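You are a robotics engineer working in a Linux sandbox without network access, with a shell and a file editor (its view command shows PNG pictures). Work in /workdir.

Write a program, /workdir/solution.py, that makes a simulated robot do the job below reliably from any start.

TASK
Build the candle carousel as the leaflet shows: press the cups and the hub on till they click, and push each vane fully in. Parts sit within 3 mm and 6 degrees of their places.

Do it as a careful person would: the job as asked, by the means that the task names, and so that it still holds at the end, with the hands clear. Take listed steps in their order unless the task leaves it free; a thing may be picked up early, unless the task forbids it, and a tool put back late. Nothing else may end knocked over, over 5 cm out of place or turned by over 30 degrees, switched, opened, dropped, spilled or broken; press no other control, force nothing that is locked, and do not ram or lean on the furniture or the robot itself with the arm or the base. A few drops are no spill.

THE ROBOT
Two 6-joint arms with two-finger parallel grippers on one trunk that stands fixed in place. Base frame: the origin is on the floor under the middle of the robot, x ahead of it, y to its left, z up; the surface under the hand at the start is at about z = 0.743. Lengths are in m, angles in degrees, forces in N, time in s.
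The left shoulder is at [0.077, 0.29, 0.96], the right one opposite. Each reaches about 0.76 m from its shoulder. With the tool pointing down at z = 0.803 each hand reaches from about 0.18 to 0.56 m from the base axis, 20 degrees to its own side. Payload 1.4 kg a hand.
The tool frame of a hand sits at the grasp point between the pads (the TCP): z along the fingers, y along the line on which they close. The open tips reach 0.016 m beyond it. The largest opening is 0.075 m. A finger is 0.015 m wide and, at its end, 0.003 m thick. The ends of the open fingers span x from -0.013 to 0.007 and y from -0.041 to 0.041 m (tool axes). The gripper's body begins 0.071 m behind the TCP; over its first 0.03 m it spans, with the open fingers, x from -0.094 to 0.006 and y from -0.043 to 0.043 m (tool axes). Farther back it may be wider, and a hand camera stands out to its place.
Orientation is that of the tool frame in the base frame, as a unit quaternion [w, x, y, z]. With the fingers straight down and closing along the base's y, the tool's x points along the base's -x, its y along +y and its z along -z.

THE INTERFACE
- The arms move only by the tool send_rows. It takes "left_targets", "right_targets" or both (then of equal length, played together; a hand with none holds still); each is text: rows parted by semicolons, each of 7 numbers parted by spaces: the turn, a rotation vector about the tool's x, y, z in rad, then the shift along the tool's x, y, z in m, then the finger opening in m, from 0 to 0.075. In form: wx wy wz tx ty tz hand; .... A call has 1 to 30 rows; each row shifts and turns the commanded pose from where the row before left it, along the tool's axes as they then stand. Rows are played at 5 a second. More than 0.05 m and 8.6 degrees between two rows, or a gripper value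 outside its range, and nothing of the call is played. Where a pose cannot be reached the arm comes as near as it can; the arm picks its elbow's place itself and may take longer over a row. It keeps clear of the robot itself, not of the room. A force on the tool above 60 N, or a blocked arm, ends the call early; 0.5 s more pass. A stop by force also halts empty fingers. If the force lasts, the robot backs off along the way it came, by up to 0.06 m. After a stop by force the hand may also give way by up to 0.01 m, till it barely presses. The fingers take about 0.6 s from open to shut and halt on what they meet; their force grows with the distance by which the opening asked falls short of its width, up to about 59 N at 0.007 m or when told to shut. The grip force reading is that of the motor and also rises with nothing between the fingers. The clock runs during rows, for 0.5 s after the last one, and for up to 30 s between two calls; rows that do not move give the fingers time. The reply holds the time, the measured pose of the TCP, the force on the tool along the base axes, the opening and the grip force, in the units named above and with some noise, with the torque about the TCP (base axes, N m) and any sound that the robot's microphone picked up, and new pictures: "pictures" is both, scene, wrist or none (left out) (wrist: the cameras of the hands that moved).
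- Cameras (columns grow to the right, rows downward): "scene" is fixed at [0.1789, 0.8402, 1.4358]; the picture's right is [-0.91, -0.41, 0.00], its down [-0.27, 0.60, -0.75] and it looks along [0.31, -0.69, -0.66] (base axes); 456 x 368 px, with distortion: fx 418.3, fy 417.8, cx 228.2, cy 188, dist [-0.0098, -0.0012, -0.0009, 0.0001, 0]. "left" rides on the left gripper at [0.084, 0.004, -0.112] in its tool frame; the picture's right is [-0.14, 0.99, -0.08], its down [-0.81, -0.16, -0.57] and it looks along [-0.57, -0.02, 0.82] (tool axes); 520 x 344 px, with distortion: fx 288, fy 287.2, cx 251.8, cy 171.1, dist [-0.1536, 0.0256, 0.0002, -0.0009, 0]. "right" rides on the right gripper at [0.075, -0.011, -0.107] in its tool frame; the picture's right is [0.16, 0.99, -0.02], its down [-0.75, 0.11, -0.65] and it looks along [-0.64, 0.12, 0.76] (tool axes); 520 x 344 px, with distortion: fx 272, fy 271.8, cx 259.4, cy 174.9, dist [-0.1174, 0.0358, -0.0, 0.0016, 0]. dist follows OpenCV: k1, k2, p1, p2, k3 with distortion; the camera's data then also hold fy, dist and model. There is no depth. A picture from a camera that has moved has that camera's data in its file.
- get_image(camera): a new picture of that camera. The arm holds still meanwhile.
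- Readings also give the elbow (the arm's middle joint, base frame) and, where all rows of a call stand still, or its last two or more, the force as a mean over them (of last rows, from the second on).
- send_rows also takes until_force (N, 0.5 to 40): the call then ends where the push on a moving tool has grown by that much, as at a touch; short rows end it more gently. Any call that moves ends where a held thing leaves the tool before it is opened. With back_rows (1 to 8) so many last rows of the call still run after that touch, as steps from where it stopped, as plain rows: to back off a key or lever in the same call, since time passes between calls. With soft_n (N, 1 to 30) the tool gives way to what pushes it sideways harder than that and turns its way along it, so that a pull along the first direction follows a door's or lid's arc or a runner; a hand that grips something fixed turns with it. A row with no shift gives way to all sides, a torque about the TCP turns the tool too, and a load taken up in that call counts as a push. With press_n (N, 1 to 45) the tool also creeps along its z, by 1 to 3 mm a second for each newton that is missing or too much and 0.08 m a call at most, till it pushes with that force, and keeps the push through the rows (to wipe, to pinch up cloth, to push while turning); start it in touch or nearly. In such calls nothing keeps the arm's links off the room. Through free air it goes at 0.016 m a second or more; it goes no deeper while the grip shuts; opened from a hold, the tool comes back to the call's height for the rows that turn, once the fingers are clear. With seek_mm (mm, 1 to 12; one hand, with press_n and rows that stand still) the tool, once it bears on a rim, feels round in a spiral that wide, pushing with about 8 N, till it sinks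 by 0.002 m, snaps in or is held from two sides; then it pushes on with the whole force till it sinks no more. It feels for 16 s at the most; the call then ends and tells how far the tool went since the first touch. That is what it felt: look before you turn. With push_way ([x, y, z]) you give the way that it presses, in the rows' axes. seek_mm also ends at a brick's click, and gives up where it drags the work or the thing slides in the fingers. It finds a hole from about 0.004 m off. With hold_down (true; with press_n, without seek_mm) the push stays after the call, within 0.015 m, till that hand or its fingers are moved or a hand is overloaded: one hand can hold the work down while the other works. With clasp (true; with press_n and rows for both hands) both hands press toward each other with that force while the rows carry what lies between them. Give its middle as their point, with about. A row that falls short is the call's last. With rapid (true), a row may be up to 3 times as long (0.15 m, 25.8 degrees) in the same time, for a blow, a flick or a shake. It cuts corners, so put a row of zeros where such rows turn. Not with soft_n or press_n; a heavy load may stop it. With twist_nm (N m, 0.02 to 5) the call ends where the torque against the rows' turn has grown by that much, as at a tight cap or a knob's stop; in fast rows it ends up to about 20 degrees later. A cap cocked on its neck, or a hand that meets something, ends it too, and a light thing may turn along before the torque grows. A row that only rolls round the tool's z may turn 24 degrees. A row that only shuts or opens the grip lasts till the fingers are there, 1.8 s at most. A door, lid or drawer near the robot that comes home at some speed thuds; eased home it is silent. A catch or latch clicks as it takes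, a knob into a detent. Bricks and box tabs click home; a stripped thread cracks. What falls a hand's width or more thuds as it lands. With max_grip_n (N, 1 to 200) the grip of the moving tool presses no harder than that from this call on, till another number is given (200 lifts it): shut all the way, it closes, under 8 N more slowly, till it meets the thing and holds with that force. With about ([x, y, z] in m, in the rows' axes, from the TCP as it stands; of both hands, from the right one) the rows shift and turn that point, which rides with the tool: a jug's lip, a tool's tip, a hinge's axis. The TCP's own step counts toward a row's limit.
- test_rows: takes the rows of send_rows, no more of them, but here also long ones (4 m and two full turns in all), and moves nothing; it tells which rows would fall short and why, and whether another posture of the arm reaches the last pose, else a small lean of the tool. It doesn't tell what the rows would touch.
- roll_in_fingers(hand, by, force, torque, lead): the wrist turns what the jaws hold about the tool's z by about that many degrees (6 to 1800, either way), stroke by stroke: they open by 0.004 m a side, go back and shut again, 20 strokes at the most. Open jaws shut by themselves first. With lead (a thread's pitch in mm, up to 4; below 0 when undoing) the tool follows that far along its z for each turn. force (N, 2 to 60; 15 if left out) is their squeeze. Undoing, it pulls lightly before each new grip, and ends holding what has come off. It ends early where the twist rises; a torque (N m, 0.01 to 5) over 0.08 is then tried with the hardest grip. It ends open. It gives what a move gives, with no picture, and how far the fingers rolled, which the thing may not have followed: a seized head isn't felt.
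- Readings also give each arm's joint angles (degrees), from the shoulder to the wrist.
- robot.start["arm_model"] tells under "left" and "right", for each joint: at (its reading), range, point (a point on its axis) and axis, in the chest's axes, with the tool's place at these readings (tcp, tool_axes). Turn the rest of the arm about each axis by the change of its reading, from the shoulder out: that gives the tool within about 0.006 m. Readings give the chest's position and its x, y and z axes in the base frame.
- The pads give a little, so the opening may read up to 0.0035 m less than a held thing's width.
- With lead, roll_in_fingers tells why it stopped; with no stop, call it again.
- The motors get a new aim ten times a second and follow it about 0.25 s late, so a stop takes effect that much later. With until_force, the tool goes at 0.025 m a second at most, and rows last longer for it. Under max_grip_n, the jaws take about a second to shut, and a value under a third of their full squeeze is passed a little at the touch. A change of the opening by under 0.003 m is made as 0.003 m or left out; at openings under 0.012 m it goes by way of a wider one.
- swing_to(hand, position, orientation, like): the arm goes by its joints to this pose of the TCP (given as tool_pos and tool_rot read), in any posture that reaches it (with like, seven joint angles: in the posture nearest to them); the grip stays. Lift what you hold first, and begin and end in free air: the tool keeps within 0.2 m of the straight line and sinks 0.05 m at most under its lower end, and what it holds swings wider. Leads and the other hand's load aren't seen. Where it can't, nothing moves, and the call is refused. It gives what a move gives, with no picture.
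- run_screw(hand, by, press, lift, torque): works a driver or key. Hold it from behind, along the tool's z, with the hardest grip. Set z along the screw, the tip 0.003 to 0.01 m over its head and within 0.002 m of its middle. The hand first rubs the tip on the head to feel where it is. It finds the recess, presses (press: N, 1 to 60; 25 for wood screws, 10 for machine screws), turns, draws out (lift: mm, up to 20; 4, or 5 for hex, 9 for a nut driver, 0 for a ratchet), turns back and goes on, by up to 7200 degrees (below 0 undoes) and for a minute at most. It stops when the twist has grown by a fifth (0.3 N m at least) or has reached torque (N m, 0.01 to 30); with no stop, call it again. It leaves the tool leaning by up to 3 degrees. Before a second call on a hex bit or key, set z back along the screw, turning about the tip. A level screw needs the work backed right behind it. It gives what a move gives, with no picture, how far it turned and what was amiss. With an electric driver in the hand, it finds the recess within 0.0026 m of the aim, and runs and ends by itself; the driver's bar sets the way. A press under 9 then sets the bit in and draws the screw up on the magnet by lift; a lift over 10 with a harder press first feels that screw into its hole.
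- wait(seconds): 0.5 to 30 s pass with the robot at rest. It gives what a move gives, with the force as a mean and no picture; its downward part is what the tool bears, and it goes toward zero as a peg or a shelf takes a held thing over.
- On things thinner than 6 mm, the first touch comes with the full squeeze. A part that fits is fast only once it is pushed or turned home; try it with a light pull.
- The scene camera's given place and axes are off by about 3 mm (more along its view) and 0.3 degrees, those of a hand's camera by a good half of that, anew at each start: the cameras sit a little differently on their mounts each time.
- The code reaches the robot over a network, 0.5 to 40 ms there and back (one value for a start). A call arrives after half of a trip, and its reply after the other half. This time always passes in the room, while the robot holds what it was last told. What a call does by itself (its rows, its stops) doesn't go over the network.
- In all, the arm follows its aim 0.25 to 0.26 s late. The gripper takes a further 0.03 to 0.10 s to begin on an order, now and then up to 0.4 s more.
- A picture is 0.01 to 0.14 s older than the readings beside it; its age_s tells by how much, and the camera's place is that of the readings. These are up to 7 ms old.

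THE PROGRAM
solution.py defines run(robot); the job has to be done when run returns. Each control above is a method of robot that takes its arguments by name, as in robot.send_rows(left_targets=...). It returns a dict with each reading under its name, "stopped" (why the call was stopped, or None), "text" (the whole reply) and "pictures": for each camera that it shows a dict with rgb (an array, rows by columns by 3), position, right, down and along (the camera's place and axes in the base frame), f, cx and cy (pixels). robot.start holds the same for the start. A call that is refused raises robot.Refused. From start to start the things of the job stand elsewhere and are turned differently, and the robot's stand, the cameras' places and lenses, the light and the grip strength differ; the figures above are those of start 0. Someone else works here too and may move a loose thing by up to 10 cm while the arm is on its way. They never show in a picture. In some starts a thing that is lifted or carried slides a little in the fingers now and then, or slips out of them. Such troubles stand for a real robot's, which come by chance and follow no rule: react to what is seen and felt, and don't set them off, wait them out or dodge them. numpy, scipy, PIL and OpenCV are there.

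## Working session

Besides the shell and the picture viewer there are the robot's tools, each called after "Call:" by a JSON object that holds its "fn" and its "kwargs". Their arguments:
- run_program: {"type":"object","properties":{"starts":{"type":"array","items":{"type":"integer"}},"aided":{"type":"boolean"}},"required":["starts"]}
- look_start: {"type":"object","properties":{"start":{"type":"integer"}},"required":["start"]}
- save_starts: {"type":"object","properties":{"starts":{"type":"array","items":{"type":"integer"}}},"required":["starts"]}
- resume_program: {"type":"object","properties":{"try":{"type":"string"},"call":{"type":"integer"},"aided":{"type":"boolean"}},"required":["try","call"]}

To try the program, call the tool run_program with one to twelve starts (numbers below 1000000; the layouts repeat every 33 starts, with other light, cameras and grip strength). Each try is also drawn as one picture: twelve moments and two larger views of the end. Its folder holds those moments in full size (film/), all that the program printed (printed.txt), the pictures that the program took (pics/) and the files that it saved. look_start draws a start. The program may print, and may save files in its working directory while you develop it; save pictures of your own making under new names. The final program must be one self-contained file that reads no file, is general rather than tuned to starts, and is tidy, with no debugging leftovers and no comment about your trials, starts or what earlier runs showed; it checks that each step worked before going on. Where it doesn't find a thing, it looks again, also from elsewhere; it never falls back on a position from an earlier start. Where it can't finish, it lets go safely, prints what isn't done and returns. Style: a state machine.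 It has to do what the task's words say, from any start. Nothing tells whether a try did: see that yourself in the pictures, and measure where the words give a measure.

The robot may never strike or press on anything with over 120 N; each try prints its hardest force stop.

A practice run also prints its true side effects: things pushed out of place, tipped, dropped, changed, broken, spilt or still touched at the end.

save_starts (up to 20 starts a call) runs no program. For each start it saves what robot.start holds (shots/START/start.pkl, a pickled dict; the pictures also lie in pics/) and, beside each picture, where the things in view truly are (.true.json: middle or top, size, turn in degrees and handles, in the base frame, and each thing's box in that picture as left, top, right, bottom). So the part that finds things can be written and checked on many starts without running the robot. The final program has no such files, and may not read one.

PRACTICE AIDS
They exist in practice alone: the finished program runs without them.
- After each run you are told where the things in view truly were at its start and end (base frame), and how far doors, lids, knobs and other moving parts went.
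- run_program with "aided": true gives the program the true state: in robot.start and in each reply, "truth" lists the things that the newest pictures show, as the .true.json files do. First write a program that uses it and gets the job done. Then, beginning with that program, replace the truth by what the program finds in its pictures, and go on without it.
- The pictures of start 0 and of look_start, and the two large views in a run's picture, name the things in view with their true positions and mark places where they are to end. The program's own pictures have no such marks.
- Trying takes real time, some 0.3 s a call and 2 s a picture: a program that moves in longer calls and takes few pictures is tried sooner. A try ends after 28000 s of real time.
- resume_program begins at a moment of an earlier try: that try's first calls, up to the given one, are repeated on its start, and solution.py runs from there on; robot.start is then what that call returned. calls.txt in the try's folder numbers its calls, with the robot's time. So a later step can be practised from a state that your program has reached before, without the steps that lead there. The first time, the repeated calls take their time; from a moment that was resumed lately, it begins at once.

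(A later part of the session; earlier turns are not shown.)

```bash
cd /workdir && wc -l src/*.py dev/*.py && cat src/a_kin.py src/b_view.py
```

```text
   222 src/a_kin.py
   167 src/b_view.py
   236 src/c_parts.py
   162 src/d_arm.py
    86 src/e_plan.py
   125 src/f_find.py
    51 src/g_bench.py
    34 dev/arm0.py
    37 dev/ba0.py
    74 dev/ba1.py
    76 dev/base.py
    18 dev/c1.py
    15 dev/c2.py
    19 dev/c3.py
    14 dev/c4.py
     7 dev/cal_save.py
    11 dev/calu.py
    19 dev/d1.py
    15 dev/d2.py
    10 dev/d3.py
    37 dev/design.py
    17 dev/e1.py
    11 dev/e10.py
    10 dev/e11.py
    16 dev/e12.py
    37 dev/e2.py
    16 dev/e3.py
    51 dev/e4.py
    18 dev/e5.py
    59 dev/e6.py
    21 dev/e7.py
    53 dev/e8.py
    13 dev/e9.py
    24 dev/hook.py
    19 dev/k1.py
    11 dev/k2.py
    15 dev/kin0.py
    23 dev/lay.py
    70 dev/lib.py
     9 dev/m1.py
    12 dev/m2.py
    13 dev/m3.py
    21 dev/m4.py
    10 dev/m5.py
    13 dev/m6.py
     6 dev/m7.py
    14 dev/m8.py
    14 dev/mont.py
     5 dev/mr.py
    12 dev/p1.py
    10 dev/reach.py
    40 dev/shape.py
    10 dev/sv.py
    15 dev/t1.py
    10 dev/t2.py
    28 dev/t3.py
    11 dev/t4.py
    54 dev/vw.py
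    78 dev/x.py
  2304 total
"""Build the candle carousel in the leaflet's order: cups, candles, spindle, firs, hub, vanes."""
import copy
import itertools

import cv2
import numpy as np
from scipy import ndimage, signal, sparse
from scipy.sparse.csgraph import connected_components
from scipy.spatial import ConvexHull, cKDTree
from scipy.spatial.transform import Rotation

# ---------------------------------------------------------------------------
# Poses are 4 x 4 matrices; lengths are in metres, angles in radians.
# ---------------------------------------------------------------------------

MM = 1e-3
DEG = np.pi / 180
EX, EY, EZ = np.eye(3)


def pose(place=(0, 0, 0), rotvec=(0, 0, 0)):
    place, rotvec = np.asarray(place, float), np.array(rotvec, float)
    T = np.zeros((place + rotvec).shape[:-1] + (4, 4))
    T[..., :3, :3], T[..., :3, 3], T[..., 3, 3] = Rotation.from_rotvec(rotvec).as_matrix(), place, 1
    return T


def turn(axis, angle):
    return pose(rotvec=np.multiply.outer(angle, axis))


def combinations(*values):
    return np.array(list(itertools.product(*values))).T


def inverse(T):
    return np.linalg.inv(T)


def carry(T, points):
    return np.asarray(points, float) @ T[:3, :3].T + T[:3, 3]


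def rotvec_of(T):
    return Rotation.from_matrix(T[:3, :3]).as_rotvec()


def nudged(T, shift=(0, 0, 0), rotvec=(0, 0, 0)):
    """T shifted, and turned about its own origin, both in the axes of its parent frame."""
    out = pose(T[:3, 3] + shift, rotvec)
    out[:3, :3] = out[:3, :3] @ T[:3, :3]
    return out


def between(A, B, share):
    return nudged(A, share * (B[:3, 3] - A[:3, 3]), share * rotvec_of(B @ inverse(A)))


def length(v):
    return np.linalg.norm(v, axis=-1)


def unit(v):
    return v / np.maximum(length(v), 1e-12)[..., None]


def heading(v):
    return np.arctan2(v[1], v[0])


def wrap(angle, period=2 * np.pi):
    return (angle + period / 2) % period - period / 2


def tilt_of(T):
    return np.arccos(np.clip(T[2, 2], -1, 1))


def ring(angles, radius=1.0, height=0.0):
    angles = np.asarray(angles, float)
    return np.stack([radius * np.cos(angles), radius * np.sin(angles), height + 0 * angles], -1)


def hand_pose(place, yaw, pitch, roll=0.0):
    """The tool at place, its fingers swung by pitch from straight down toward the heading yaw."""
    return pose(place) @ turn(EZ, yaw) @ turn(EY, np.pi - pitch) @ turn(EZ, roll)


# ---------------------------------------------------------------------------
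# Kinematics. Both arms are alike; a posture is six angles, counted from the
# one with the upper arm upright and all the rest pointing ahead.
# ---------------------------------------------------------------------------

SIDES = {"left": 1.0, "right": -1.0}
JOINT_AXES = (2, 1, 1, 1, 2, 0)
LINKS = np.array([(0.02, 0, 0), (0, 0, 0.264), (0.245, 0, 0.06), (0.074, 0, 0), (0.0353, 0, 0), (0.131, 0, -0.044)])
JOINT_LOW = np.array([-100, -60, -88, -88, -88, -118]) * DEG
JOINT_HIGH = np.array([100, 118, 80, 88, 88, 118]) * DEG
FLANGE = turn(EY, np.pi / 2)
LINK_MASSES = (0.0, 1.47, 0.98, 0.47, 0.4, 0.7)
MASS_CENTRES = np.array([(0, 0, 0), (0, 0, 0.132), (0.122, 0, 0.03), (0.052, 0, 0.05), (0.035, 0, 0), (0.04, 0, -0.004)])


def shoulder(side):
    return np.array([0.06, 0.3 * SIDES[side], 0.96])


def link_frames(side, angles):
    """The frames of the six links and of the tool, for one posture or a stack of them."""
    angles = np.asarray(angles, float)
    frames = np.zeros(angles.shape[:-1] + (7, 4, 4))
    T, offset = np.eye(4), shoulder(side)
    for j, axis in enumerate(JOINT_AXES):
        u, v = (axis + 1) % 3, (axis + 2) % 3
        step = np.zeros(angles.shape[:-1] + (4, 4))
        step[..., axis, axis] = step[..., 3, 3] = 1
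        step[..., u, u] = step[..., v, v] = np.cos(angles[..., j])
        step[..., v, u] = np.sin(angles[..., j])
        step[..., u, v] = -step[..., v, u]
        step[..., :3, 3] = offset
        T = frames[..., j, :, :] = T @ step
        offset = LINKS[j]
    frames[..., 6, :, :] = T @ pose(offset) @ FLANGE
    return frames


def tool_at(side, angles):
    return link_frames(side, angles)[..., 6, :, :]


def joint_margin(angles):
    return np.minimum(angles - JOINT_LOW, JOINT_HIGH - angles).min(-1)


def posture_for(side, T):
    """The posture that puts the tool at T, and how far (an angle) it is from the arm's limits."""
    x, y, z = (T[..., :3, :] @ (-0.044, 0, -0.1663, 1) - shoulder(side)).T
    base = np.arctan2(y, x)
    M = (turn(EZ, -base) @ T @ FLANGE.T).T
    slope = np.arctan2(-M[0, 2], M[0, 0])
    out = np.hypot(x, y) - LINKS[0, 0] - LINKS[3, 0] * np.cos(slope)
    up = z + LINKS[3, 0] * np.sin(slope)
    upper, fore, span = length(LINKS[1]), length(LINKS[2]), np.hypot(out, up)
    bend = np.arccos(np.clip((span ** 2 - upper ** 2 - fore ** 2) / (2 * upper * fore), -1, 1))
    lift = np.arctan2(out, up) - np.arctan2(fore * np.sin(bend), upper + fore * np.cos(bend))
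    elbow = bend - np.arctan2(LINKS[2, 0], LINKS[2, 2])
    angles = np.array([base, lift, elbow, slope - lift - elbow,
                       np.arcsin(np.clip(M[0, 1], -1, 1)), np.arctan2(-M[2, 1], M[1, 1])]).T
    return angles, np.minimum(joint_margin(angles), (upper + fore - span - 2 * MM) * 0.5 * DEG / MM)


def gravity_torques(side, angles):
    frames = link_frames(side, angles)
    centres = np.einsum("jab,jb->ja", frames[:6, :3, :3], MASS_CENTRES) + frames[:6, :3, 3]
    levers = centres[None] - frames[:6, None, :3, 3]
    moments = np.einsum("jk,jka->ja", np.triu(np.tile(LINK_MASSES, (6, 1))), levers)
    return (np.cross(moments, -9.81 * EZ) * frames[np.arange(6), :3, JOINT_AXES]).sum(1)


class Calibration:
    """How an arm's true pose differs from the one that its motors tell.

    The rows of values: joint offsets; sag for each N m of gravity; play that gravity takes up; play
    that the last motion takes up; shift and tilt of the arm's base; shift and tilt of its camera.
    """

    UNITS = np.array([[DEG] * 6] * 4 + [[MM] * 3 + [DEG] * 3] * 2)
    USUAL = UNITS * [(0, 0.45, 0.25, 0, 0, 0), (0, 0.035, 0.05, 0.3, 0.4, 0.4), (0, 0, 0, 0.25, 0.09, 0.05),
                     (0.125, 0.02, 0.01, 0.01, 0.035, 0.025), (1.3, 0, -3.1, 0, -1.1, 0), (0, 0, 0, 0, 0, 0)]
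    SPREAD = UNITS * [(0.4, 0.6, 0.7, 4, 3, 4), (0.001, 0.02, 0.025, 0.1, 0.2, 0.1), (0.001, 0.001, 0.001, 0.1, 0.06, 0.08),
                      (0.04, 0.02, 0.015, 0.02, 0.025, 0.025), (1.5, 1.5, 2, 0.12, 0.25, 0.35), (2, 2, 2, 0.2, 0.2, 0.2)]
    HOME = np.array([0, 3, 14, 73, 0, 0]) * DEG

    def __init__(self, side):
        self.side = side
        self.adopt(self.USUAL)

    def adopt(self, values):
        """The readings are about right with the arm at home, whatever the joints' offsets are."""
        self.values = values
        drift = tool_at(self.side, [self.HOME, self.HOME + values[0]])[:, :3, 3]
        centre = shoulder(self.side)
        self.base = pose(centre + drift[0] - drift[1] + values[4, :3], values[4, 3:]) @ pose(-centre)

    def _causes(self, angles, play):
        torques = gravity_torques(self.side, angles)
        return np.array([np.ones(6), torques, np.tanh(torques / 0.05), -play * np.ones(6)])

    def correction(self, angles, play):
        """The motion that takes the hand from where it is read to where it truly is."""
        bent = angles + (self._causes(angles, play) * self.values[:4]).sum(0)
        read, true = tool_at(self.side, [angles, bent])
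        return self.base @ true @ inverse(read)

    def mount(self):
        return pose(self.values[5, :3], self.values[5, 3:])

    def posture(self, T):
        """The true posture for a true pose of the tool, and how far it is from the arm's limits."""
        true, margin = posture_for(self.side, inverse(self.base) @ T)
        return true, np.minimum(margin, joint_margin(true - self.values[0]))

    def frames(self, postures):
        return self.base @ link_frames(self.side, postures)

    def motor_angles(self, posture, play):
        return posture - (self._causes(posture - self.values[0], play) * self.values[:4]).sum(0)

    def camera_jacobian(self, angles, play, camera):
        """The camera's shift and turn (6 rows) for a change of each of the values (36 columns)."""
        def twists(posture, point):
            frames = link_frames(self.side, posture + self.values[0])
            axes = frames[np.arange(6), :3, JOINT_AXES]
            point = frames[6, :3, 3] if point is None else point
            return np.r_[np.cross(axes, point - frames[:6, :3, 3]).T, axes.T]

        joints = twists(angles, carry(inverse(self.base), camera[:3, 3]))
        blocks = [joints * cause for cause in self._causes(angles, play)]
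        blocks[0][:3] -= twists(self.HOME, None)[:3]
        base = np.eye(6)
        base[:3, 3:] = np.cross(np.eye(3), camera[:3, 3] - shoulder(self.side)).T
        return np.hstack(blocks + [base, np.kron(np.eye(2), camera[:3, :3])])


# ---------------------------------------------------------------------------
# Pictures, and the calibration of the arms from them.
# ---------------------------------------------------------------------------

FINGER_TIP = np.array([(7, 0, 16), (7, 2.5, 16), (-2, 0, 16), (-2, 2.5, 16), (6, 0.5, -8), (6, 6.5, -8), (-21, 0.5, -8), (-21, 6.5, -8)]) * MM
FINGER_ROOT = np.array([(6, 0.5, -8), (6, 6.5, -8), (-21, 0.5, -8), (-50, 2, -45), (-94, 3, -66), (3, 2, -70),
                        (3, 26.5, -70), (3, 24.5, -56), (-94, 26, -70)]) * MM
PALM = np.array(list(itertools.product((-94, 6), (-44, 44), (-67, -140)))) * MM


class View:
    """A picture from a hand's camera, with the true poses of camera and tool."""

    def __init__(self, picture, arm):
        self.rgb = np.ascontiguousarray(picture["rgb"], np.uint8)
        self.focal = np.array([picture["f"], picture.get("fy", picture["f"])], float)
        self.centre = np.array([picture["cx"], picture["cy"]], float)
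        self.dist = np.array(picture.get("dist", np.zeros(5)), float)
        axes = Rotation.from_matrix(np.transpose([picture["right"], picture["down"], picture["along"]]))
        self.read_camera = pose(picture["position"], axes.as_rotvec())
        self.read_tool, self.angles, self.play = arm.read_tool, arm.angles, arm.play
        self.width, self.calibration = arm.width, arm.calibration
        self.colour = np.sqrt(cv2.GaussianBlur(self.rgb.astype(np.float32) ** 2, (0, 0), 0.7))
        self.locate()
        self.free = self._beside_hand()

    def locate(self):
        correction = self.calibration.correction(self.angles, self.play)
        self.tool = correction @ self.read_tool
        self.camera = correction @ self.read_camera @ self.calibration.mount()

    @property
    def eye(self):
        return self.camera[:3, 3]

    def _beside_hand(self):
        """For each pixel, how many pixels away the hand itself or the picture's border is."""
        mask = np.zeros(self.rgb.shape[:2], np.uint8)
        mask[1:-1, 1:-1] = 1
        solids = [(piece + EY * self.width / 2) * (1, way, 1) for piece in (FINGER_TIP, FINGER_ROOT) for way in (1, -1)]
        for corners in solids + [PALM]:
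            points = (corners[:, None] + corners[None]).reshape(-1, 3) / 2
            cv2.fillConvexPoly(mask, cv2.convexHull(np.round(self.project(carry(self.tool, points))).astype(np.int32)), 0)
        return cv2.distanceTransform(mask, cv2.DIST_L2, 3)

    def project(self, points):
        local = (np.asarray(points) - self.eye) @ self.camera[:3, :3]
        flat = local[..., :2] / np.maximum(local[..., 2:], MM)
        r2 = np.minimum((flat * flat).sum(-1, keepdims=True), 3.0)
        k1, k2, p1, p2, _ = self.dist
        near = np.clip(flat, -2, 2)
        skew = 2 * near[..., :1] * near[..., 1:] * (p1, p2) + (r2 + 2 * near * near) * (p2, p1)
        return (flat * (1 + k1 * r2 + k2 * r2 * r2) + skew) * self.focal + self.centre

    def flatten(self, pixels):
        """Pixels as points of an ideal picture, one unit ahead of the camera."""
        K = np.array([[self.focal[0], 0, self.centre[0]], [0, self.focal[1], self.centre[1]], [0, 0, 1]])
        pixels = np.array(pixels, float).reshape(-1, 1, 2)
        flat = cv2.undistortPointsIter(pixels, K, self.dist, None, None, (3, 30, 1e-6)).reshape(-1, 2)
        return np.c_[flat, np.ones(len(flat))]

    def rays(self, pixels):
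        return unit(self.flatten(pixels) @ self.camera[:3, :3].T)

    def on_level(self, pixels, height):
        rays = self.rays(pixels)
        return self.eye + rays * (height - self.eye[2]) / rays[:, 2:]


def sample(image, pixels):
    """The image's values at any array of pixel places; zero outside it."""
    flat = np.clip(pixels, -9, 9999).reshape(-1, 2).astype(np.float32)
    count = len(flat)
    grid = np.zeros((count // 256 + 1, 256, 2), np.float32)
    grid.reshape(-1, 2)[:count] = flat
    values = cv2.remap(image, grid, None, cv2.INTER_LINEAR)
    return values.reshape((-1,) + image.shape[2:])[:count].reshape(pixels.shape[:-1] + image.shape[2:])


def feature_tracks(views):
    """Sightings of marks that several views show: view, mark, ideal picture point and weight of each."""
    sift = cv2.SIFT_create(nfeatures=800, contrastThreshold=0.015, enable_precise_upscale=True)
    flats, codes, weights = [], [], []
    for view in views:
        keys, code = sift.detectAndCompute(cv2.cvtColor(view.rgb, cv2.COLOR_RGB2GRAY), (view.free > 10).astype(np.uint8))
        if len(keys) < 2:
            keys, code = [cv2.KeyPoint(0, 0, 1)] * 2, np.ones((2, 128), np.float32)
        flats.append(view.flatten([key.pt for key in keys]))
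        codes.append(np.sqrt(code / code.sum(1, keepdims=True)))
        weights.append(np.array([view.focal[0] / (0.3 + 0.05 * key.size) for key in keys]))
    first = np.cumsum([0] + [len(flat) for flat in flats])
    links = [np.zeros((0, 2), int)]
    for i, j in itertools.combinations(range(len(views)), 2):
        likeness = codes[i] @ codes[j].T
        best = likeness.argmax(1)
        gaps = np.sqrt(np.maximum(2 - 2 * np.partition(likeness, -2, 1)[:, -2:], 0))
        a = np.flatnonzero((likeness.argmax(0)[best] == np.arange(len(best))) & (gaps[:, 1] < 0.8 * gaps[:, 0]))
        along_i = unit(flats[i][a] @ views[i].camera[:3, :3].T)
        along_j = unit(flats[j][best[a]] @ views[j].camera[:3, :3].T)
        seen = unit(views[i].eye - views[j].eye + along_i[:, None] * np.geomspace(0.12, 3, 60)[:, None])
        a = a[(seen * along_j[:, None]).sum(2).max(1) > np.cos(11 * DEG)]
        if len(a) < 10:
            continue
        agree = cv2.findEssentialMat(flats[i][a, :2].copy(), flats[j][best[a], :2].copy(), np.eye(3), cv2.RANSAC, 0.99, 0.004)[1]
        if agree is not None and agree.sum() >= 9:
            a = a[agree.ravel() > 0]
            links.append(np.c_[first[i] + a, first[j] + best[a]])
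    links = np.concatenate(links)
    mark = connected_components(sparse.coo_matrix((np.ones(len(links)), links.T), shape=(first[-1],) * 2), directed=False)[1]
    owner = np.repeat(np.arange(len(views)), np.diff(first))
    _, pair, repeats = np.unique(mark * len(views) + owner, return_inverse=True, return_counts=True)
    keep = repeats[pair] == 1
    keep &= np.bincount(mark, keep)[mark] >= 3
    return owner[keep], np.unique(mark[keep], return_inverse=True)[1], np.concatenate(flats)[keep], np.concatenate(weights)[keep]


def calibrate(views, calibrations):
    """Bundle adjustment of both arms' calibrations. Gives the well-seen marks and the typical misfit."""
    owner, mark, flat, weight = feature_tracks(views)
    if len(mark) < 100:
        return np.zeros((0, 3)), np.inf
    gather = sparse.csr_matrix((np.ones(len(mark)), (mark, np.arange(len(mark)))))

    def per_mark(values):
        return (gather @ values.reshape(len(mark), -1)).reshape((-1,) + values.shape[1:])

    spread = np.tile(Calibration.SPREAD.ravel(), len(calibrations))
    trust = np.ones(len(mark))
    for step in range(24):
        cameras = np.array([view.camera for view in views])[owner]
        axes, eyes = cameras[:, :3, :3], cameras[:, :3, 3]
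        if step in (0, 3, 6, 10):
            rays = unit(np.einsum("nij,nj->ni", axes, flat))
            across = (np.eye(3) * 1.0001 - rays[:, :, None] * rays[:, None]) * (0.03 + trust)[:, None, None]
            marks = np.linalg.solve(per_mark(across), per_mark(across @ (eyes + 0.5 * rays)[..., None]))[..., 0]
        sight = marks[mark] - eyes
        local = np.einsum("nji,nj->ni", axes, sight)
        depth = np.maximum(local[:, 2:], 0.03)
        miss = (local[:, :2] / depth - flat[:, :2]) * weight[:, None]
        error = length(miss)
        tolerance = max(1.5, 1.5 * np.median(error), 30 * 0.7 ** step)
        trust = (local[:, 2] > 0.03) * ((error < 4 * tolerance) | (step < 12)) / (1 + (error / tolerance) ** 2)
        lens = np.concatenate([np.eye(2) / depth[..., None], -(local[:, :2] / depth ** 2)[..., None]], 2)
        by_mark = lens @ axes.transpose(0, 2, 1) * (weight * np.sqrt(trust))[:, None, None]
        twists = np.zeros((len(views), 6, len(spread)))
        for i, view in enumerate(views):
            k = 36 * calibrations.index(view.calibration)
            twists[i, :, k:k + 36] = view.calibration.camera_jacobian(view.angles, view.play, view.camera)
        by_value = np.concatenate([-by_mark, np.cross(by_mark, sight[:, None])], 2) @ (twists * spread)[owner]
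        miss = (miss * np.sqrt(trust)[:, None])[..., None]
        back = by_mark.transpose(0, 2, 1)
        looseness = np.linalg.inv(per_mark(back @ by_mark) + 30 * np.eye(3))
        coupling, pull = per_mark(back @ by_value), per_mark(back @ miss)
        solved = (looseness @ coupling).reshape(-1, len(spread))
        rows = by_value.reshape(-1, len(spread))
        unusual = np.concatenate([(c.values - c.USUAL).ravel() for c in calibrations]) / spread
        change = -np.linalg.solve(rows.T @ rows - coupling.reshape(solved.shape).T @ solved + 4 * np.eye(len(spread)),
                                  rows.T @ miss.ravel() - solved.T @ pull.ravel() + 4 * unusual)
        marks -= (looseness @ (pull + (coupling @ change)[..., None]))[..., 0]
        for calibration, values in zip(calibrations, (change * spread).reshape(-1, 6, 6)):
            calibration.adopt(calibration.values + values)
        for view in views:
            view.locate()
    sure = (per_mark((trust > 0.3) * 1.0) >= 4) & (np.trace(looseness, axis1=1, axis2=2) < (4 * MM) ** 2)
    return marks[sure], np.median(error)
```

```bash
cd /workdir && cat src/c_parts.py src/d_arm.py
```

```text
# ---------------------------------------------------------------------------
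# The kit's parts, each made of convex pieces, and how they are fitted to pictures.
# ---------------------------------------------------------------------------

def redness(colour):
    return (colour[..., 0] - colour[..., 1]) / (colour[..., 0] + colour[..., 1] + 10)


def greenness(colour):
    return -redness(colour)


def yellowness(colour):
    return (colour[..., 1] - colour[..., 2]) / (colour[..., 1] + colour[..., 2] + 10)


def lightness(colour):
    return 0.5 * np.log(colour.sum(-1) + 30)


def darkness(colour):
    return -lightness(colour)


class Piece:
    """A convex body or a flat face. Its cue is a measure of colour that is higher on it than beside it."""

    def __init__(self, corners, cue=None, weight=1.0, facing=None):
        self.corners, self.cue, self.weight, self.facing = np.array(corners, float) * MM, cue, weight, facing
        self.planes = np.unique(ConvexHull(self.corners).equations.round(6), axis=0) if facing is None else None

    def hides(self, points, eye):
        start = points @ self.planes[:, :3].T + self.planes[:, 3] + 0.3 * MM
        rate = (eye - points) @ self.planes[:, :3].T + 1e-12
        cross = -start / rate
        return np.where(rate < 0, cross, 0).max(1) < np.where(rate > 0, cross, 1).min(1)

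    def skin(self, step=2.5 * MM):
        low, high = self.corners.min(0), self.corners.max(0)
        axes = [np.linspace(a, b, int((b - a) / step) + 2) for a, b in zip(low, high)]
        grid = np.stack(np.meshgrid(*axes), -1).reshape(-1, 3)
        outside = grid @ self.planes[:, :3].T + self.planes[:, 3]
        gap, face = outside.max(1), outside.argmax(1)
        return (grid - gap[:, None] * self.planes[face, :3])[abs(gap) < step / 2]


def turned(*profile, at=(0, 0, 0)):
    """The corners of a round body, from its (radius, height) pairs in mm."""
    count = 4 * int(2.5 * np.sqrt(max(radius for radius, _ in profile)))
    return np.concatenate([ring(np.arange(count) * 2 * np.pi / count, radius, height) for radius, height in profile]) + at


def slab(outline, *heights):
    return [(x, y, z) for z in heights for x, y, *_ in outline]


STUDS = ring(np.arange(4) * 90 * DEG, 90, 18)
PEGS = ring(np.arange(3) * 120 * DEG, 43, 8)
SLOT_SLANT = 35 * DEG
SLOTS = [turn(EZ, a) @ pose((36, 0, 14), EX * SLOT_SLANT) for a in np.arange(6) * 60 * DEG]
HEXAGON = ring((np.arange(6) + 0.5) * 60 * DEG, 41.57)
BLADE = [(x, y * way) for x, y in [(22, 8), (86, 22), (96, 19), (100, 11)] for way in (1, -1)]
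TAB = [(x, y * way) for x, y in [(0, 6.5), (2, 8), (22, 8)] for way in (1, -1)]

SHAPES = {
    "foot": [Piece(turned((112, 0), (112, 14), (108.3, 18)), darkness, 0.6), Piece(turned((10.8, 18), (10.8, 23.6)), yellowness),
             Piece(turned((2.7, 23.6), (2.7, 73), (1.7, 74)))]
            + [Piece(turned((3, 0), (3, 6), (2.3, 7), at=stud), yellowness, 2.0) for stud in STUDS],
    "cup": [Piece(turned((10.9, 0), (11.7, 27.2))), Piece(turned((11.5, 12), (18, 14), (18, 14.4)), None, 0.3),
            Piece(turned((18, 14.4)), facing=EZ), Piece(turned((11.8, 28.3)), None, 0.5, EZ), Piece(turned((10, 28.2)), None, 0.5, EZ)],
    "candle": [Piece(turned((8.2, 0), (9, 1), (9, 60), (4.3, 68.2)), redness)],
    "spindle": [Piece(turned((62, 0), (62, 8)), None, 0.5), Piece(turned((62, 8)), facing=EZ), Piece(turned((9, 8), (9, 188), (7.5, 190))),
                Piece(turned((3.9, 190), (3.9, 203), (2.8, 204.2)))]
               + [Piece(turned((2.5, 0), (2.5, 7), (1.8, 8), at=peg), yellowness, 2.0) for peg in PEGS],
    "fir": [Piece(turned((9, 0), (9, 12.1)), None, 0.5), Piece(turned((14.5, 12.1), (14.5, 21.2), (8.8, 30.5)), greenness),
            Piece(turned((12.1, 30.5), (5.8, 43.6)), greenness), Piece(turned((8.5, 43.6), (0.9, 61.7)), greenness)],
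    "hub": [Piece(slab(HEXAGON, 0, 28), None, 0.5), Piece(slab(HEXAGON, 28), facing=EZ),
            Piece(turned((11, 28), (11, 44), (8.9, 49.3), (3, 52.4)), redness)]
           + [Piece(carry(slot, slab([(0, -7.8), (0, 7.8)], -2.3, 2.3)), darkness, 2.0, slot[:3, 0]) for slot in SLOTS],
    "vane": [Piece(slab(outline, -2, 2), None, 0.0) for outline in (BLADE, TAB)]
            + [Piece(slab(outline, z), lightness, 1.0, EZ * np.sign(z)) for outline in (BLADE, TAB) for z in (-2, 2)],
}
SKINS = {kind: np.concatenate([p.skin() for p in pieces if p.planes is not None]) for kind, pieces in SHAPES.items()}


class Part:
    def __init__(self, kind, at, scale):
        self.kind, self.pose, self.scale = kind, at, scale
        self.seat = None

    @property
    def place(self):
        return self.pose[:3, 3]

    def point(self, local):
        """Where a point of the part's drawing (in metres) is."""
        return carry(self.pose, np.asarray(local) * self.scale)

    def middle(self):
        return self.point(SKINS[self.kind].mean(0))

    def skin(self):
        return self.point(SKINS[self.kind])

    def hides(self, points, eye):
        points, eye = (carry(inverse(self.pose), p) / self.scale for p in (points, eye))
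        hidden, along = np.zeros(len(points), bool), unit(eye - points)
        for piece in SHAPES[self.kind]:
            centre = piece.corners.mean(0)
            near = length(np.cross(centre - points, along)) < length(piece.corners - centre).max()
            if piece.planes is not None and near.any():
                hidden[near] |= piece.hides(points[near], eye)
        return hidden


def outline_of(part, view, others=(), spacing=3.0):
    """The visible points of the part's outlines: places, pixels, outward normals and piece numbers."""
    found = [(np.zeros((0, 3)), np.zeros((0, 3)), np.zeros(0, int))]
    for number, piece in enumerate(SHAPES[part.kind]):
        corners = part.point(piece.corners)
        local = (corners - view.eye) @ view.camera[:3, :3]
        away = piece.facing is not None and unit(view.eye - corners.mean(0)) @ part.pose[:3, :3] @ piece.facing < 0.15
        corners, local = corners[local[:, 2] > 0.02], local[local[:, 2] > 0.02]
        if away or not piece.weight or len(corners) < 3:
            continue
        flat = local[:, :2] / local[:, 2:] * view.focal
        loop = cv2.convexHull(flat.astype(np.float32), returnPoints=False).ravel()
        loop = np.r_[loop, loop[0]]
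        run = np.r_[0, np.cumsum(np.minimum(length(np.diff(flat[loop], axis=0)), 400))]
        count = int(np.clip(run[-1] / spacing, 10, 150))
        marks = np.interp((np.arange(count) + 0.5) / count * run[-1], run, np.arange(len(loop)))
        edge = np.minimum(marks.astype(int), len(loop) - 2)
        along = corners[loop[edge + 1]] - corners[loop[edge]]
        found.append((corners[loop[edge]] + (marks - edge)[:, None] * along, unit(along), np.full(count, number)))
    points, along, numbers = (np.concatenate(column) for column in zip(*found))
    pixels = view.project(points)
    seen = sample(view.free, pixels) > 4
    if part.kind == "vane":
        seen &= abs(carry(inverse(part.pose), points)[:, 0] / part.scale - BLADE[0][0] * MM) > 0.01 * MM
    for other in {part, *others}:
        seen[seen] = ~other.hides(points[seen], view.eye)
    normals = unit(view.project(points + along * 0.1 * MM) - pixels)[:, ::-1] * (1, -1)
    return points[seen], pixels[seen], normals[seen], numbers[seen]


def edge_profiles(part, view, pixels, normals, numbers, reach):
    """How much like the part's edge the picture is at each half pixel along each normal, from 0 to 1."""
    steps = np.arange(-2 * reach - 4, 2 * reach + 5) / 2
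    line = pixels[:, None] + normals[:, None] * steps[:, None]
    aside = (normals[:, ::-1] * (0.6, -0.6))[:, None]
    one, two = sample(view.colour, line + aside), sample(view.colour, line - aside)
    colour = (one + two) / 2
    gain = colour / (colour.mean(1, keepdims=True) + 1)
    light = colour * gain / 2
    slope = length(light[:, 5:-3] - light[:, 3:-5]) - 0.5 * length((one - two) * gain)[:, 4:-4]
    slope = np.maximum(slope, 0) * (sample(view.free, line[:, 4:-4]) > 3)
    for number, piece in enumerate(SHAPES[part.kind]):
        if piece.cue:
            cue = piece.cue(colour[numbers == number])
            slope[numbers == number] *= np.clip((cue[:, :-8] - cue[:, 8:]) / 0.08, 0.05, 1)
    return slope / (slope + 8)


def freedoms(shift, tilt=(0, 0, 0), growth=0.0, axes=np.eye(3)):
    """The ways in which a pose is in doubt (mm and degrees along the axes), as columns."""
    doubt = np.diag(np.r_[np.multiply(shift, MM), np.multiply(tilt, DEG), growth])
    doubt[:6] = np.kron(np.eye(2), axes) @ doubt[:6]
    return doubt[:, doubt.any(0)]


def best_shift(profiles, rates, weights, reach):
    """A search for the change of pose that brings most of an outline onto edges."""
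    random = np.random.default_rng(0)
    centres, rows = np.zeros((1, rates.shape[1])), np.arange(len(profiles))
    for spread, blur in ((1.3, 3.0), (0.5, 2.0), (0.2, 1.5), (0.08, 1.0)):
        soft = np.pad(ndimage.gaussian_filter1d(profiles, blur, axis=1) - profiles.mean(1, keepdims=True), ((0, 0), (1, 1)))
        tries = np.r_[centres, centres[random.integers(len(centres), size=400)] + spread * random.standard_normal((400, rates.shape[1]))]
        index = np.clip(np.round(2 * (tries @ rates.T + reach)).astype(int) + 1, 0, soft.shape[1] - 1)
        merit = soft[rows, index] @ weights / weights.sum() - 0.002 * (tries ** 2).sum(1)
        centres = tries[np.argsort(-merit)[:8]]
    return centres[0]


def fit(doubts, views, others=(), slack=0.7 * MM):
    """Move the parts, each within its freedoms, till their outlines lie on the pictures' edges.

    Each camera may be off by slack. For each part, gives the share of its outline that found an edge.
    """
    if not views:
        return [0.0] * len(doubts)
    parts, starts = list(doubts), np.cumsum([0] + [ways.shape[1] for ways in doubts.values()])
    state = np.zeros(starts[-1] + 6 * len(views))
    origins = [(part.pose, part.scale, part.middle()) for part in parts]
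    cameras, views = [view.camera for view in views], [copy.copy(view) for view in views]
    for stage in range(3):
        rates, lines, weights, owners = [], [], [], []
        for (i, part), (j, view) in itertools.product(enumerate(parts), enumerate(views)):
            points, pixels, normals, numbers = outline_of(part, view, [*parts, *others])
            pull = ((view.project(points[:, None] + np.eye(3) * 1e-5) - pixels[:, None]) * normals[:, None]).sum(2) / 1e-5
            rate = np.zeros((len(points), len(state)))
            twist = np.c_[pull, np.cross(points - part.middle(), pull), ((points - part.place) * pull).sum(1)]
            rate[:, starts[i]:starts[i + 1]] = twist @ doubts[part]
            rate[:, starts[-1] + 6 * j:starts[-1] + 6 * j + 6] = -slack * np.c_[pull, 3 * np.cross(points - view.eye, pull)]
            rates.append(rate)
            lines.append((part, view, pixels, normals, numbers))
            weights.append(np.array([piece.weight for piece in SHAPES[part.kind]])[numbers])
            owners.append(np.full(len(points), i))
        rates, weights, owners = (np.concatenate(column) for column in (rates, weights, owners))
        if len(rates) < 8:
            return [0.0] * len(parts)
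        reach = 4 if stage else int(np.clip(3 * np.percentile(length(rates), 90), 4, 45))
        profiles = np.concatenate([edge_profiles(*line, reach) for line in lines])
        steps, rows, change = np.arange(-2 * reach, 2 * reach + 1) / 2, np.arange(len(rates)), np.zeros(len(state))
        for i in range(len(parts) if stage == 0 else 0):
            mine = np.flatnonzero(owners == i)
            mine, columns = mine[::len(mine) // 700 + 1], slice(starts[i], starts[i + 1])
            if len(mine) >= 8:
                change[columns] = best_shift(profiles[mine], rates[mine, columns], weights[mine], reach)
        peaks = profiles * (profiles >= ndimage.maximum_filter1d(profiles, 3, axis=1))
        for width in ((2.5, 2.0, 1.5), (2.0, 1.5, 1.2), (1.2, 1.0))[stage]:
            now = rates @ change
            best = (peaks ** 2 * np.exp(-0.5 * ((steps - now[:, None]) / width) ** 2))[:, 1:-1].argmax(1) + 1
            before, here, after = (profiles[rows, best + k] for k in (-1, 0, 1))
            edge = steps[best] + np.clip(0.25 * (after - before) / np.maximum(2 * here - before - after, 1e-6), -0.25, 0.25)
            match = np.clip(2.5 * peaks[rows, best] - 0.3, 0, 1) / (1 + ((edge - now) / width) ** 4)
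            firm = rates.T * (2 * weights * match)
            change = np.linalg.solve(firm @ rates + np.eye(len(state)), firm @ edge - state)
        state += change
        for i, (part, (first, scale, middle)) in enumerate(zip(parts, origins)):
            twist = doubts[part] @ state[starts[i]:starts[i + 1]]
            part.pose, part.scale = pose(middle + twist[:3], twist[3:6]) @ pose(-middle) @ first, scale * (1 + twist[6])
        for view, camera, twist in zip(views, cameras, slack * state[starts[-1]:].reshape(-1, 6)):
            view.camera = nudged(camera, twist[:3], 3 * twist[3:])
    return [(weights * match)[owners == i].sum() / (weights[owners == i].sum() + 5) for i in range(len(parts))]


# ---------------------------------------------------------------------------
# Driving the arms. Poses are true ones; only an arm's aim and read_tool are in the motors' terms.
# ---------------------------------------------------------------------------

STIFFNESS = np.array([80, 80, 80, 10, 10, 10])
FRICTION_LAG = np.array([0.15, 0.31, 0.16, 0.16, 0.19, 0.16]) * DEG
WIDE_OPEN = 0.075
HAND_PIECES = [Piece(corners / MM) for corners in (FINGER_TIP, FINGER_ROOT, PALM)]
FINGER_SKIN = np.r_[FINGER_TIP, HAND_PIECES[0].skin(5 * MM), HAND_PIECES[1].skin(9 * MM)]
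LINK_BALLS = [(6, np.mgrid[-86:0:12, -36:37:12, -79:-78].reshape(3, -1).T * MM, 14),
              (6, np.linspace((-44, 0, -105), (-44, 0, -190), 6) * MM, 32), (6, [(-0.08, 0, -0.1)], 20),
              (3, np.linspace((74, 0, 45), (74, 0, 80), 3) * MM, 40), (3, np.linspace((0, 0, 0), (50, 0, 50), 3) * MM, 40),
              (2, np.linspace((0, 0, 45), (245, 0, 60), 9) * MM, 40)]


def hand_hides(tool, width, points, eye):
    points, eye = carry(inverse(tool), points), carry(inverse(tool), eye)
    hidden = HAND_PIECES[2].hides(points, eye)
    for piece, way in itertools.product(HAND_PIECES[:2], (1, -1)):
        hidden |= piece.hides(points * (1, way, 1) - EY * width / 2, eye * (1, way, 1) - EY * width / 2)
    return hidden


def line(start, goal, step):
    count = int(max(length(goal[:3, 3] - start[:3, 3]), 0.15 * length(rotvec_of(goal @ inverse(start)))) / step) + 1
    return np.array([between(start, goal, k / count) for k in range(count + 1)])


class Setback(Exception):
    """A step did not work; the scene has to be looked at anew."""


class Arm:
    def __init__(self, robot, side, arms):
        self.robot, self.side, self.arms = robot, side, arms
        self.calibration = Calibration(side)
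        self.angles, self.play, self.trim = None, np.zeros(6), np.zeros(6)
        self._note(robot.start)
        self.aim, self.opening = None, WIDE_OPEN
        self.held, self.hold = None, None
        self.sounds = ""
        picture = robot.start["pictures"][side]
        self.lens = carry(inverse(self.read_tool), picture["position"])

    @property
    def other(self):
        return next(arm for arm in self.arms if arm is not self)

    @property
    def tool(self):
        return self.calibration.correction(self.angles, self.play) @ self.read_tool

    @property
    def posture(self):
        return self.calibration.posture(self.tool)[0]

    def bearing(self, place):
        return heading(place - shoulder(self.side))

    def reaches(self, poses, margin=2 * DEG):
        return self.calibration.posture(np.asarray(poses))[1] > margin

    def balls(self, width):
        """Balls that cover the arm: the link, centre and radius of each."""
        camera = self.lens + (0.006, 0, -0.012)
        groups = [(6, (FINGER_SKIN + EY * width / 2) * (1, way, 1), 0.5) for way in (1, -1)]
        groups += [(6, [camera], 20), (6, np.linspace((-0.015, 0, -0.125), camera, 12), 7)] + LINK_BALLS
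        return [np.concatenate(column) for column in zip(*[
            (np.full(len(centres), link), centres, np.full(len(centres), radius * MM)) for link, centres, radius in groups])]

    def hides(self, points, eye):
        if length(carry(self.tool, self.lens) - eye) < 0.02:
            return np.zeros(len(points), bool)
        return hand_hides(self.tool, self.width, points, eye)

    def _note(self, reply):
        w, x, y, z = reply[self.side + "_tool_rot"]
        self.read_tool = pose(reply[self.side + "_tool_pos"], Rotation.from_quat([x, y, z, w]).as_rotvec())
        before, self.angles = self.angles, posture_for(self.side, self.read_tool)[0]
        if before is not None:
            self.play = np.clip(self.play + (self.angles - before) / (0.135 * DEG), -1, 1)
        self.width = reply[self.side + "_gripper_width"]
        self.force = np.array(reply.get(self.side + "_mean force", reply[self.side + "_contact_force"]))

    def _call(self, name, **arguments):
        try:
            reply = getattr(self.robot, name)(**arguments)
        except self.robot.Refused as refusal:
            self.aim = None
            raise Setback(f"{name} was refused: {refusal}") from refusal
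        for arm in self.arms:
            arm._note(reply)
            if arm.held:
                arm.held.pose = arm.tool @ arm.hold
        self.sounds += " ".join(str(value) for key, value in reply.items() if key == "heard")
        return reply

    def relax(self):
        """Aim at the place where the tool is. This also makes the aim known again after a stop."""
        aim = self.read_tool
        x, y, z, w = Rotation.from_matrix(aim[:3, :3]).as_quat()
        self._call("swing_to", hand=self.side, position=aim[:3, 3].tolist(), orientation=[w, x, y, z])
        self.aim = aim

    def drive(self, postures, **options):
        """Play motor postures, one a row."""
        if self.aim is None:
            self.relax()
        rows = []
        for goal in tool_at(self.side, postures):
            start, step = self.aim, inverse(self.aim) @ goal
            count = int(max(length(step[:3, 3]) / 0.048, length(rotvec_of(step)) / (8.3 * DEG))) + 1
            for k in range(count):
                step = inverse(self.aim) @ between(start, goal, (k + 1) / count)
                row = np.r_[rotvec_of(step), step[:3, 3], self.opening].round(4)
                self.aim = self.aim @ pose(row[3:6], row[:3])
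                rows.append(" ".join(f"{value:.4f}" for value in row))
        for first in range(0, len(rows), 30):
            reply = self._call("send_rows", **{self.side + "_targets": "; ".join(rows[first:first + 30])}, **options)
            trouble = reply["stopped"] or next((key for key in reply if "out of reach" in key), None)
            if trouble:
                self.aim = self.other.aim = None
                raise Setback(trouble)

    def stay(self, rows=2, **options):
        if self.aim is None:
            self.relax()
        self.drive([posture_for(self.side, self.aim)[0]] * rows, **options)

    def follow(self, postures, force=np.zeros(3)):
        """Pass through true postures, leading each joint by what its friction takes."""
        ways = np.clip(np.diff(postures, axis=0, prepend=[self.posture]) / (0.18 * DEG), -1, 1)
        motors = [self.calibration.motor_angles(posture, way) for posture, way in zip(postures, ways)]
        self.drive(motors + FRICTION_LAG * ways + self.trim + self.bend(force))

    def glide(self, goal, step=12 * MM, force=np.zeros(3)):
        """Move the tool on a straight line."""
        self.follow(self.calibration.posture(line(self.tool, goal, step)[1:])[0], force)

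    def settle(self, goal, within=1.0 * MM, tries=5):
        """Bring the tool to the goal more closely than friction lets one move do."""
        for _ in range(tries):
            self.glide(goal)
            if length(self.tool[:3, 3] - goal[:3, 3]) < within:
                return
            self.trim = np.clip(self.trim + 0.3 * (self.calibration.posture(goal)[0] - self.posture), -DEG, DEG)

    def bend(self, force, point=None):
        """How far beyond their places the joints must aim for the tool to push with this force."""
        frames = link_frames(self.side, self.angles + self.calibration.values[0])
        lever = frames[6, :3, 3] - frames[:6, :3, 3] + (0 if point is None else point - self.tool[:3, 3])
        return np.cross(frames[np.arange(6), :3, JOINT_AXES], lever) @ force / STIFFNESS

    def fingers(self, opening, squeeze=200):
        self.opening = float(np.clip(opening, 0, WIDE_OPEN))
        self.stay(4, max_grip_n=squeeze)

    def look(self):
        self.stay(1)
        return View(self.robot.get_image(camera=self.side)["pictures"][self.side], self)
```

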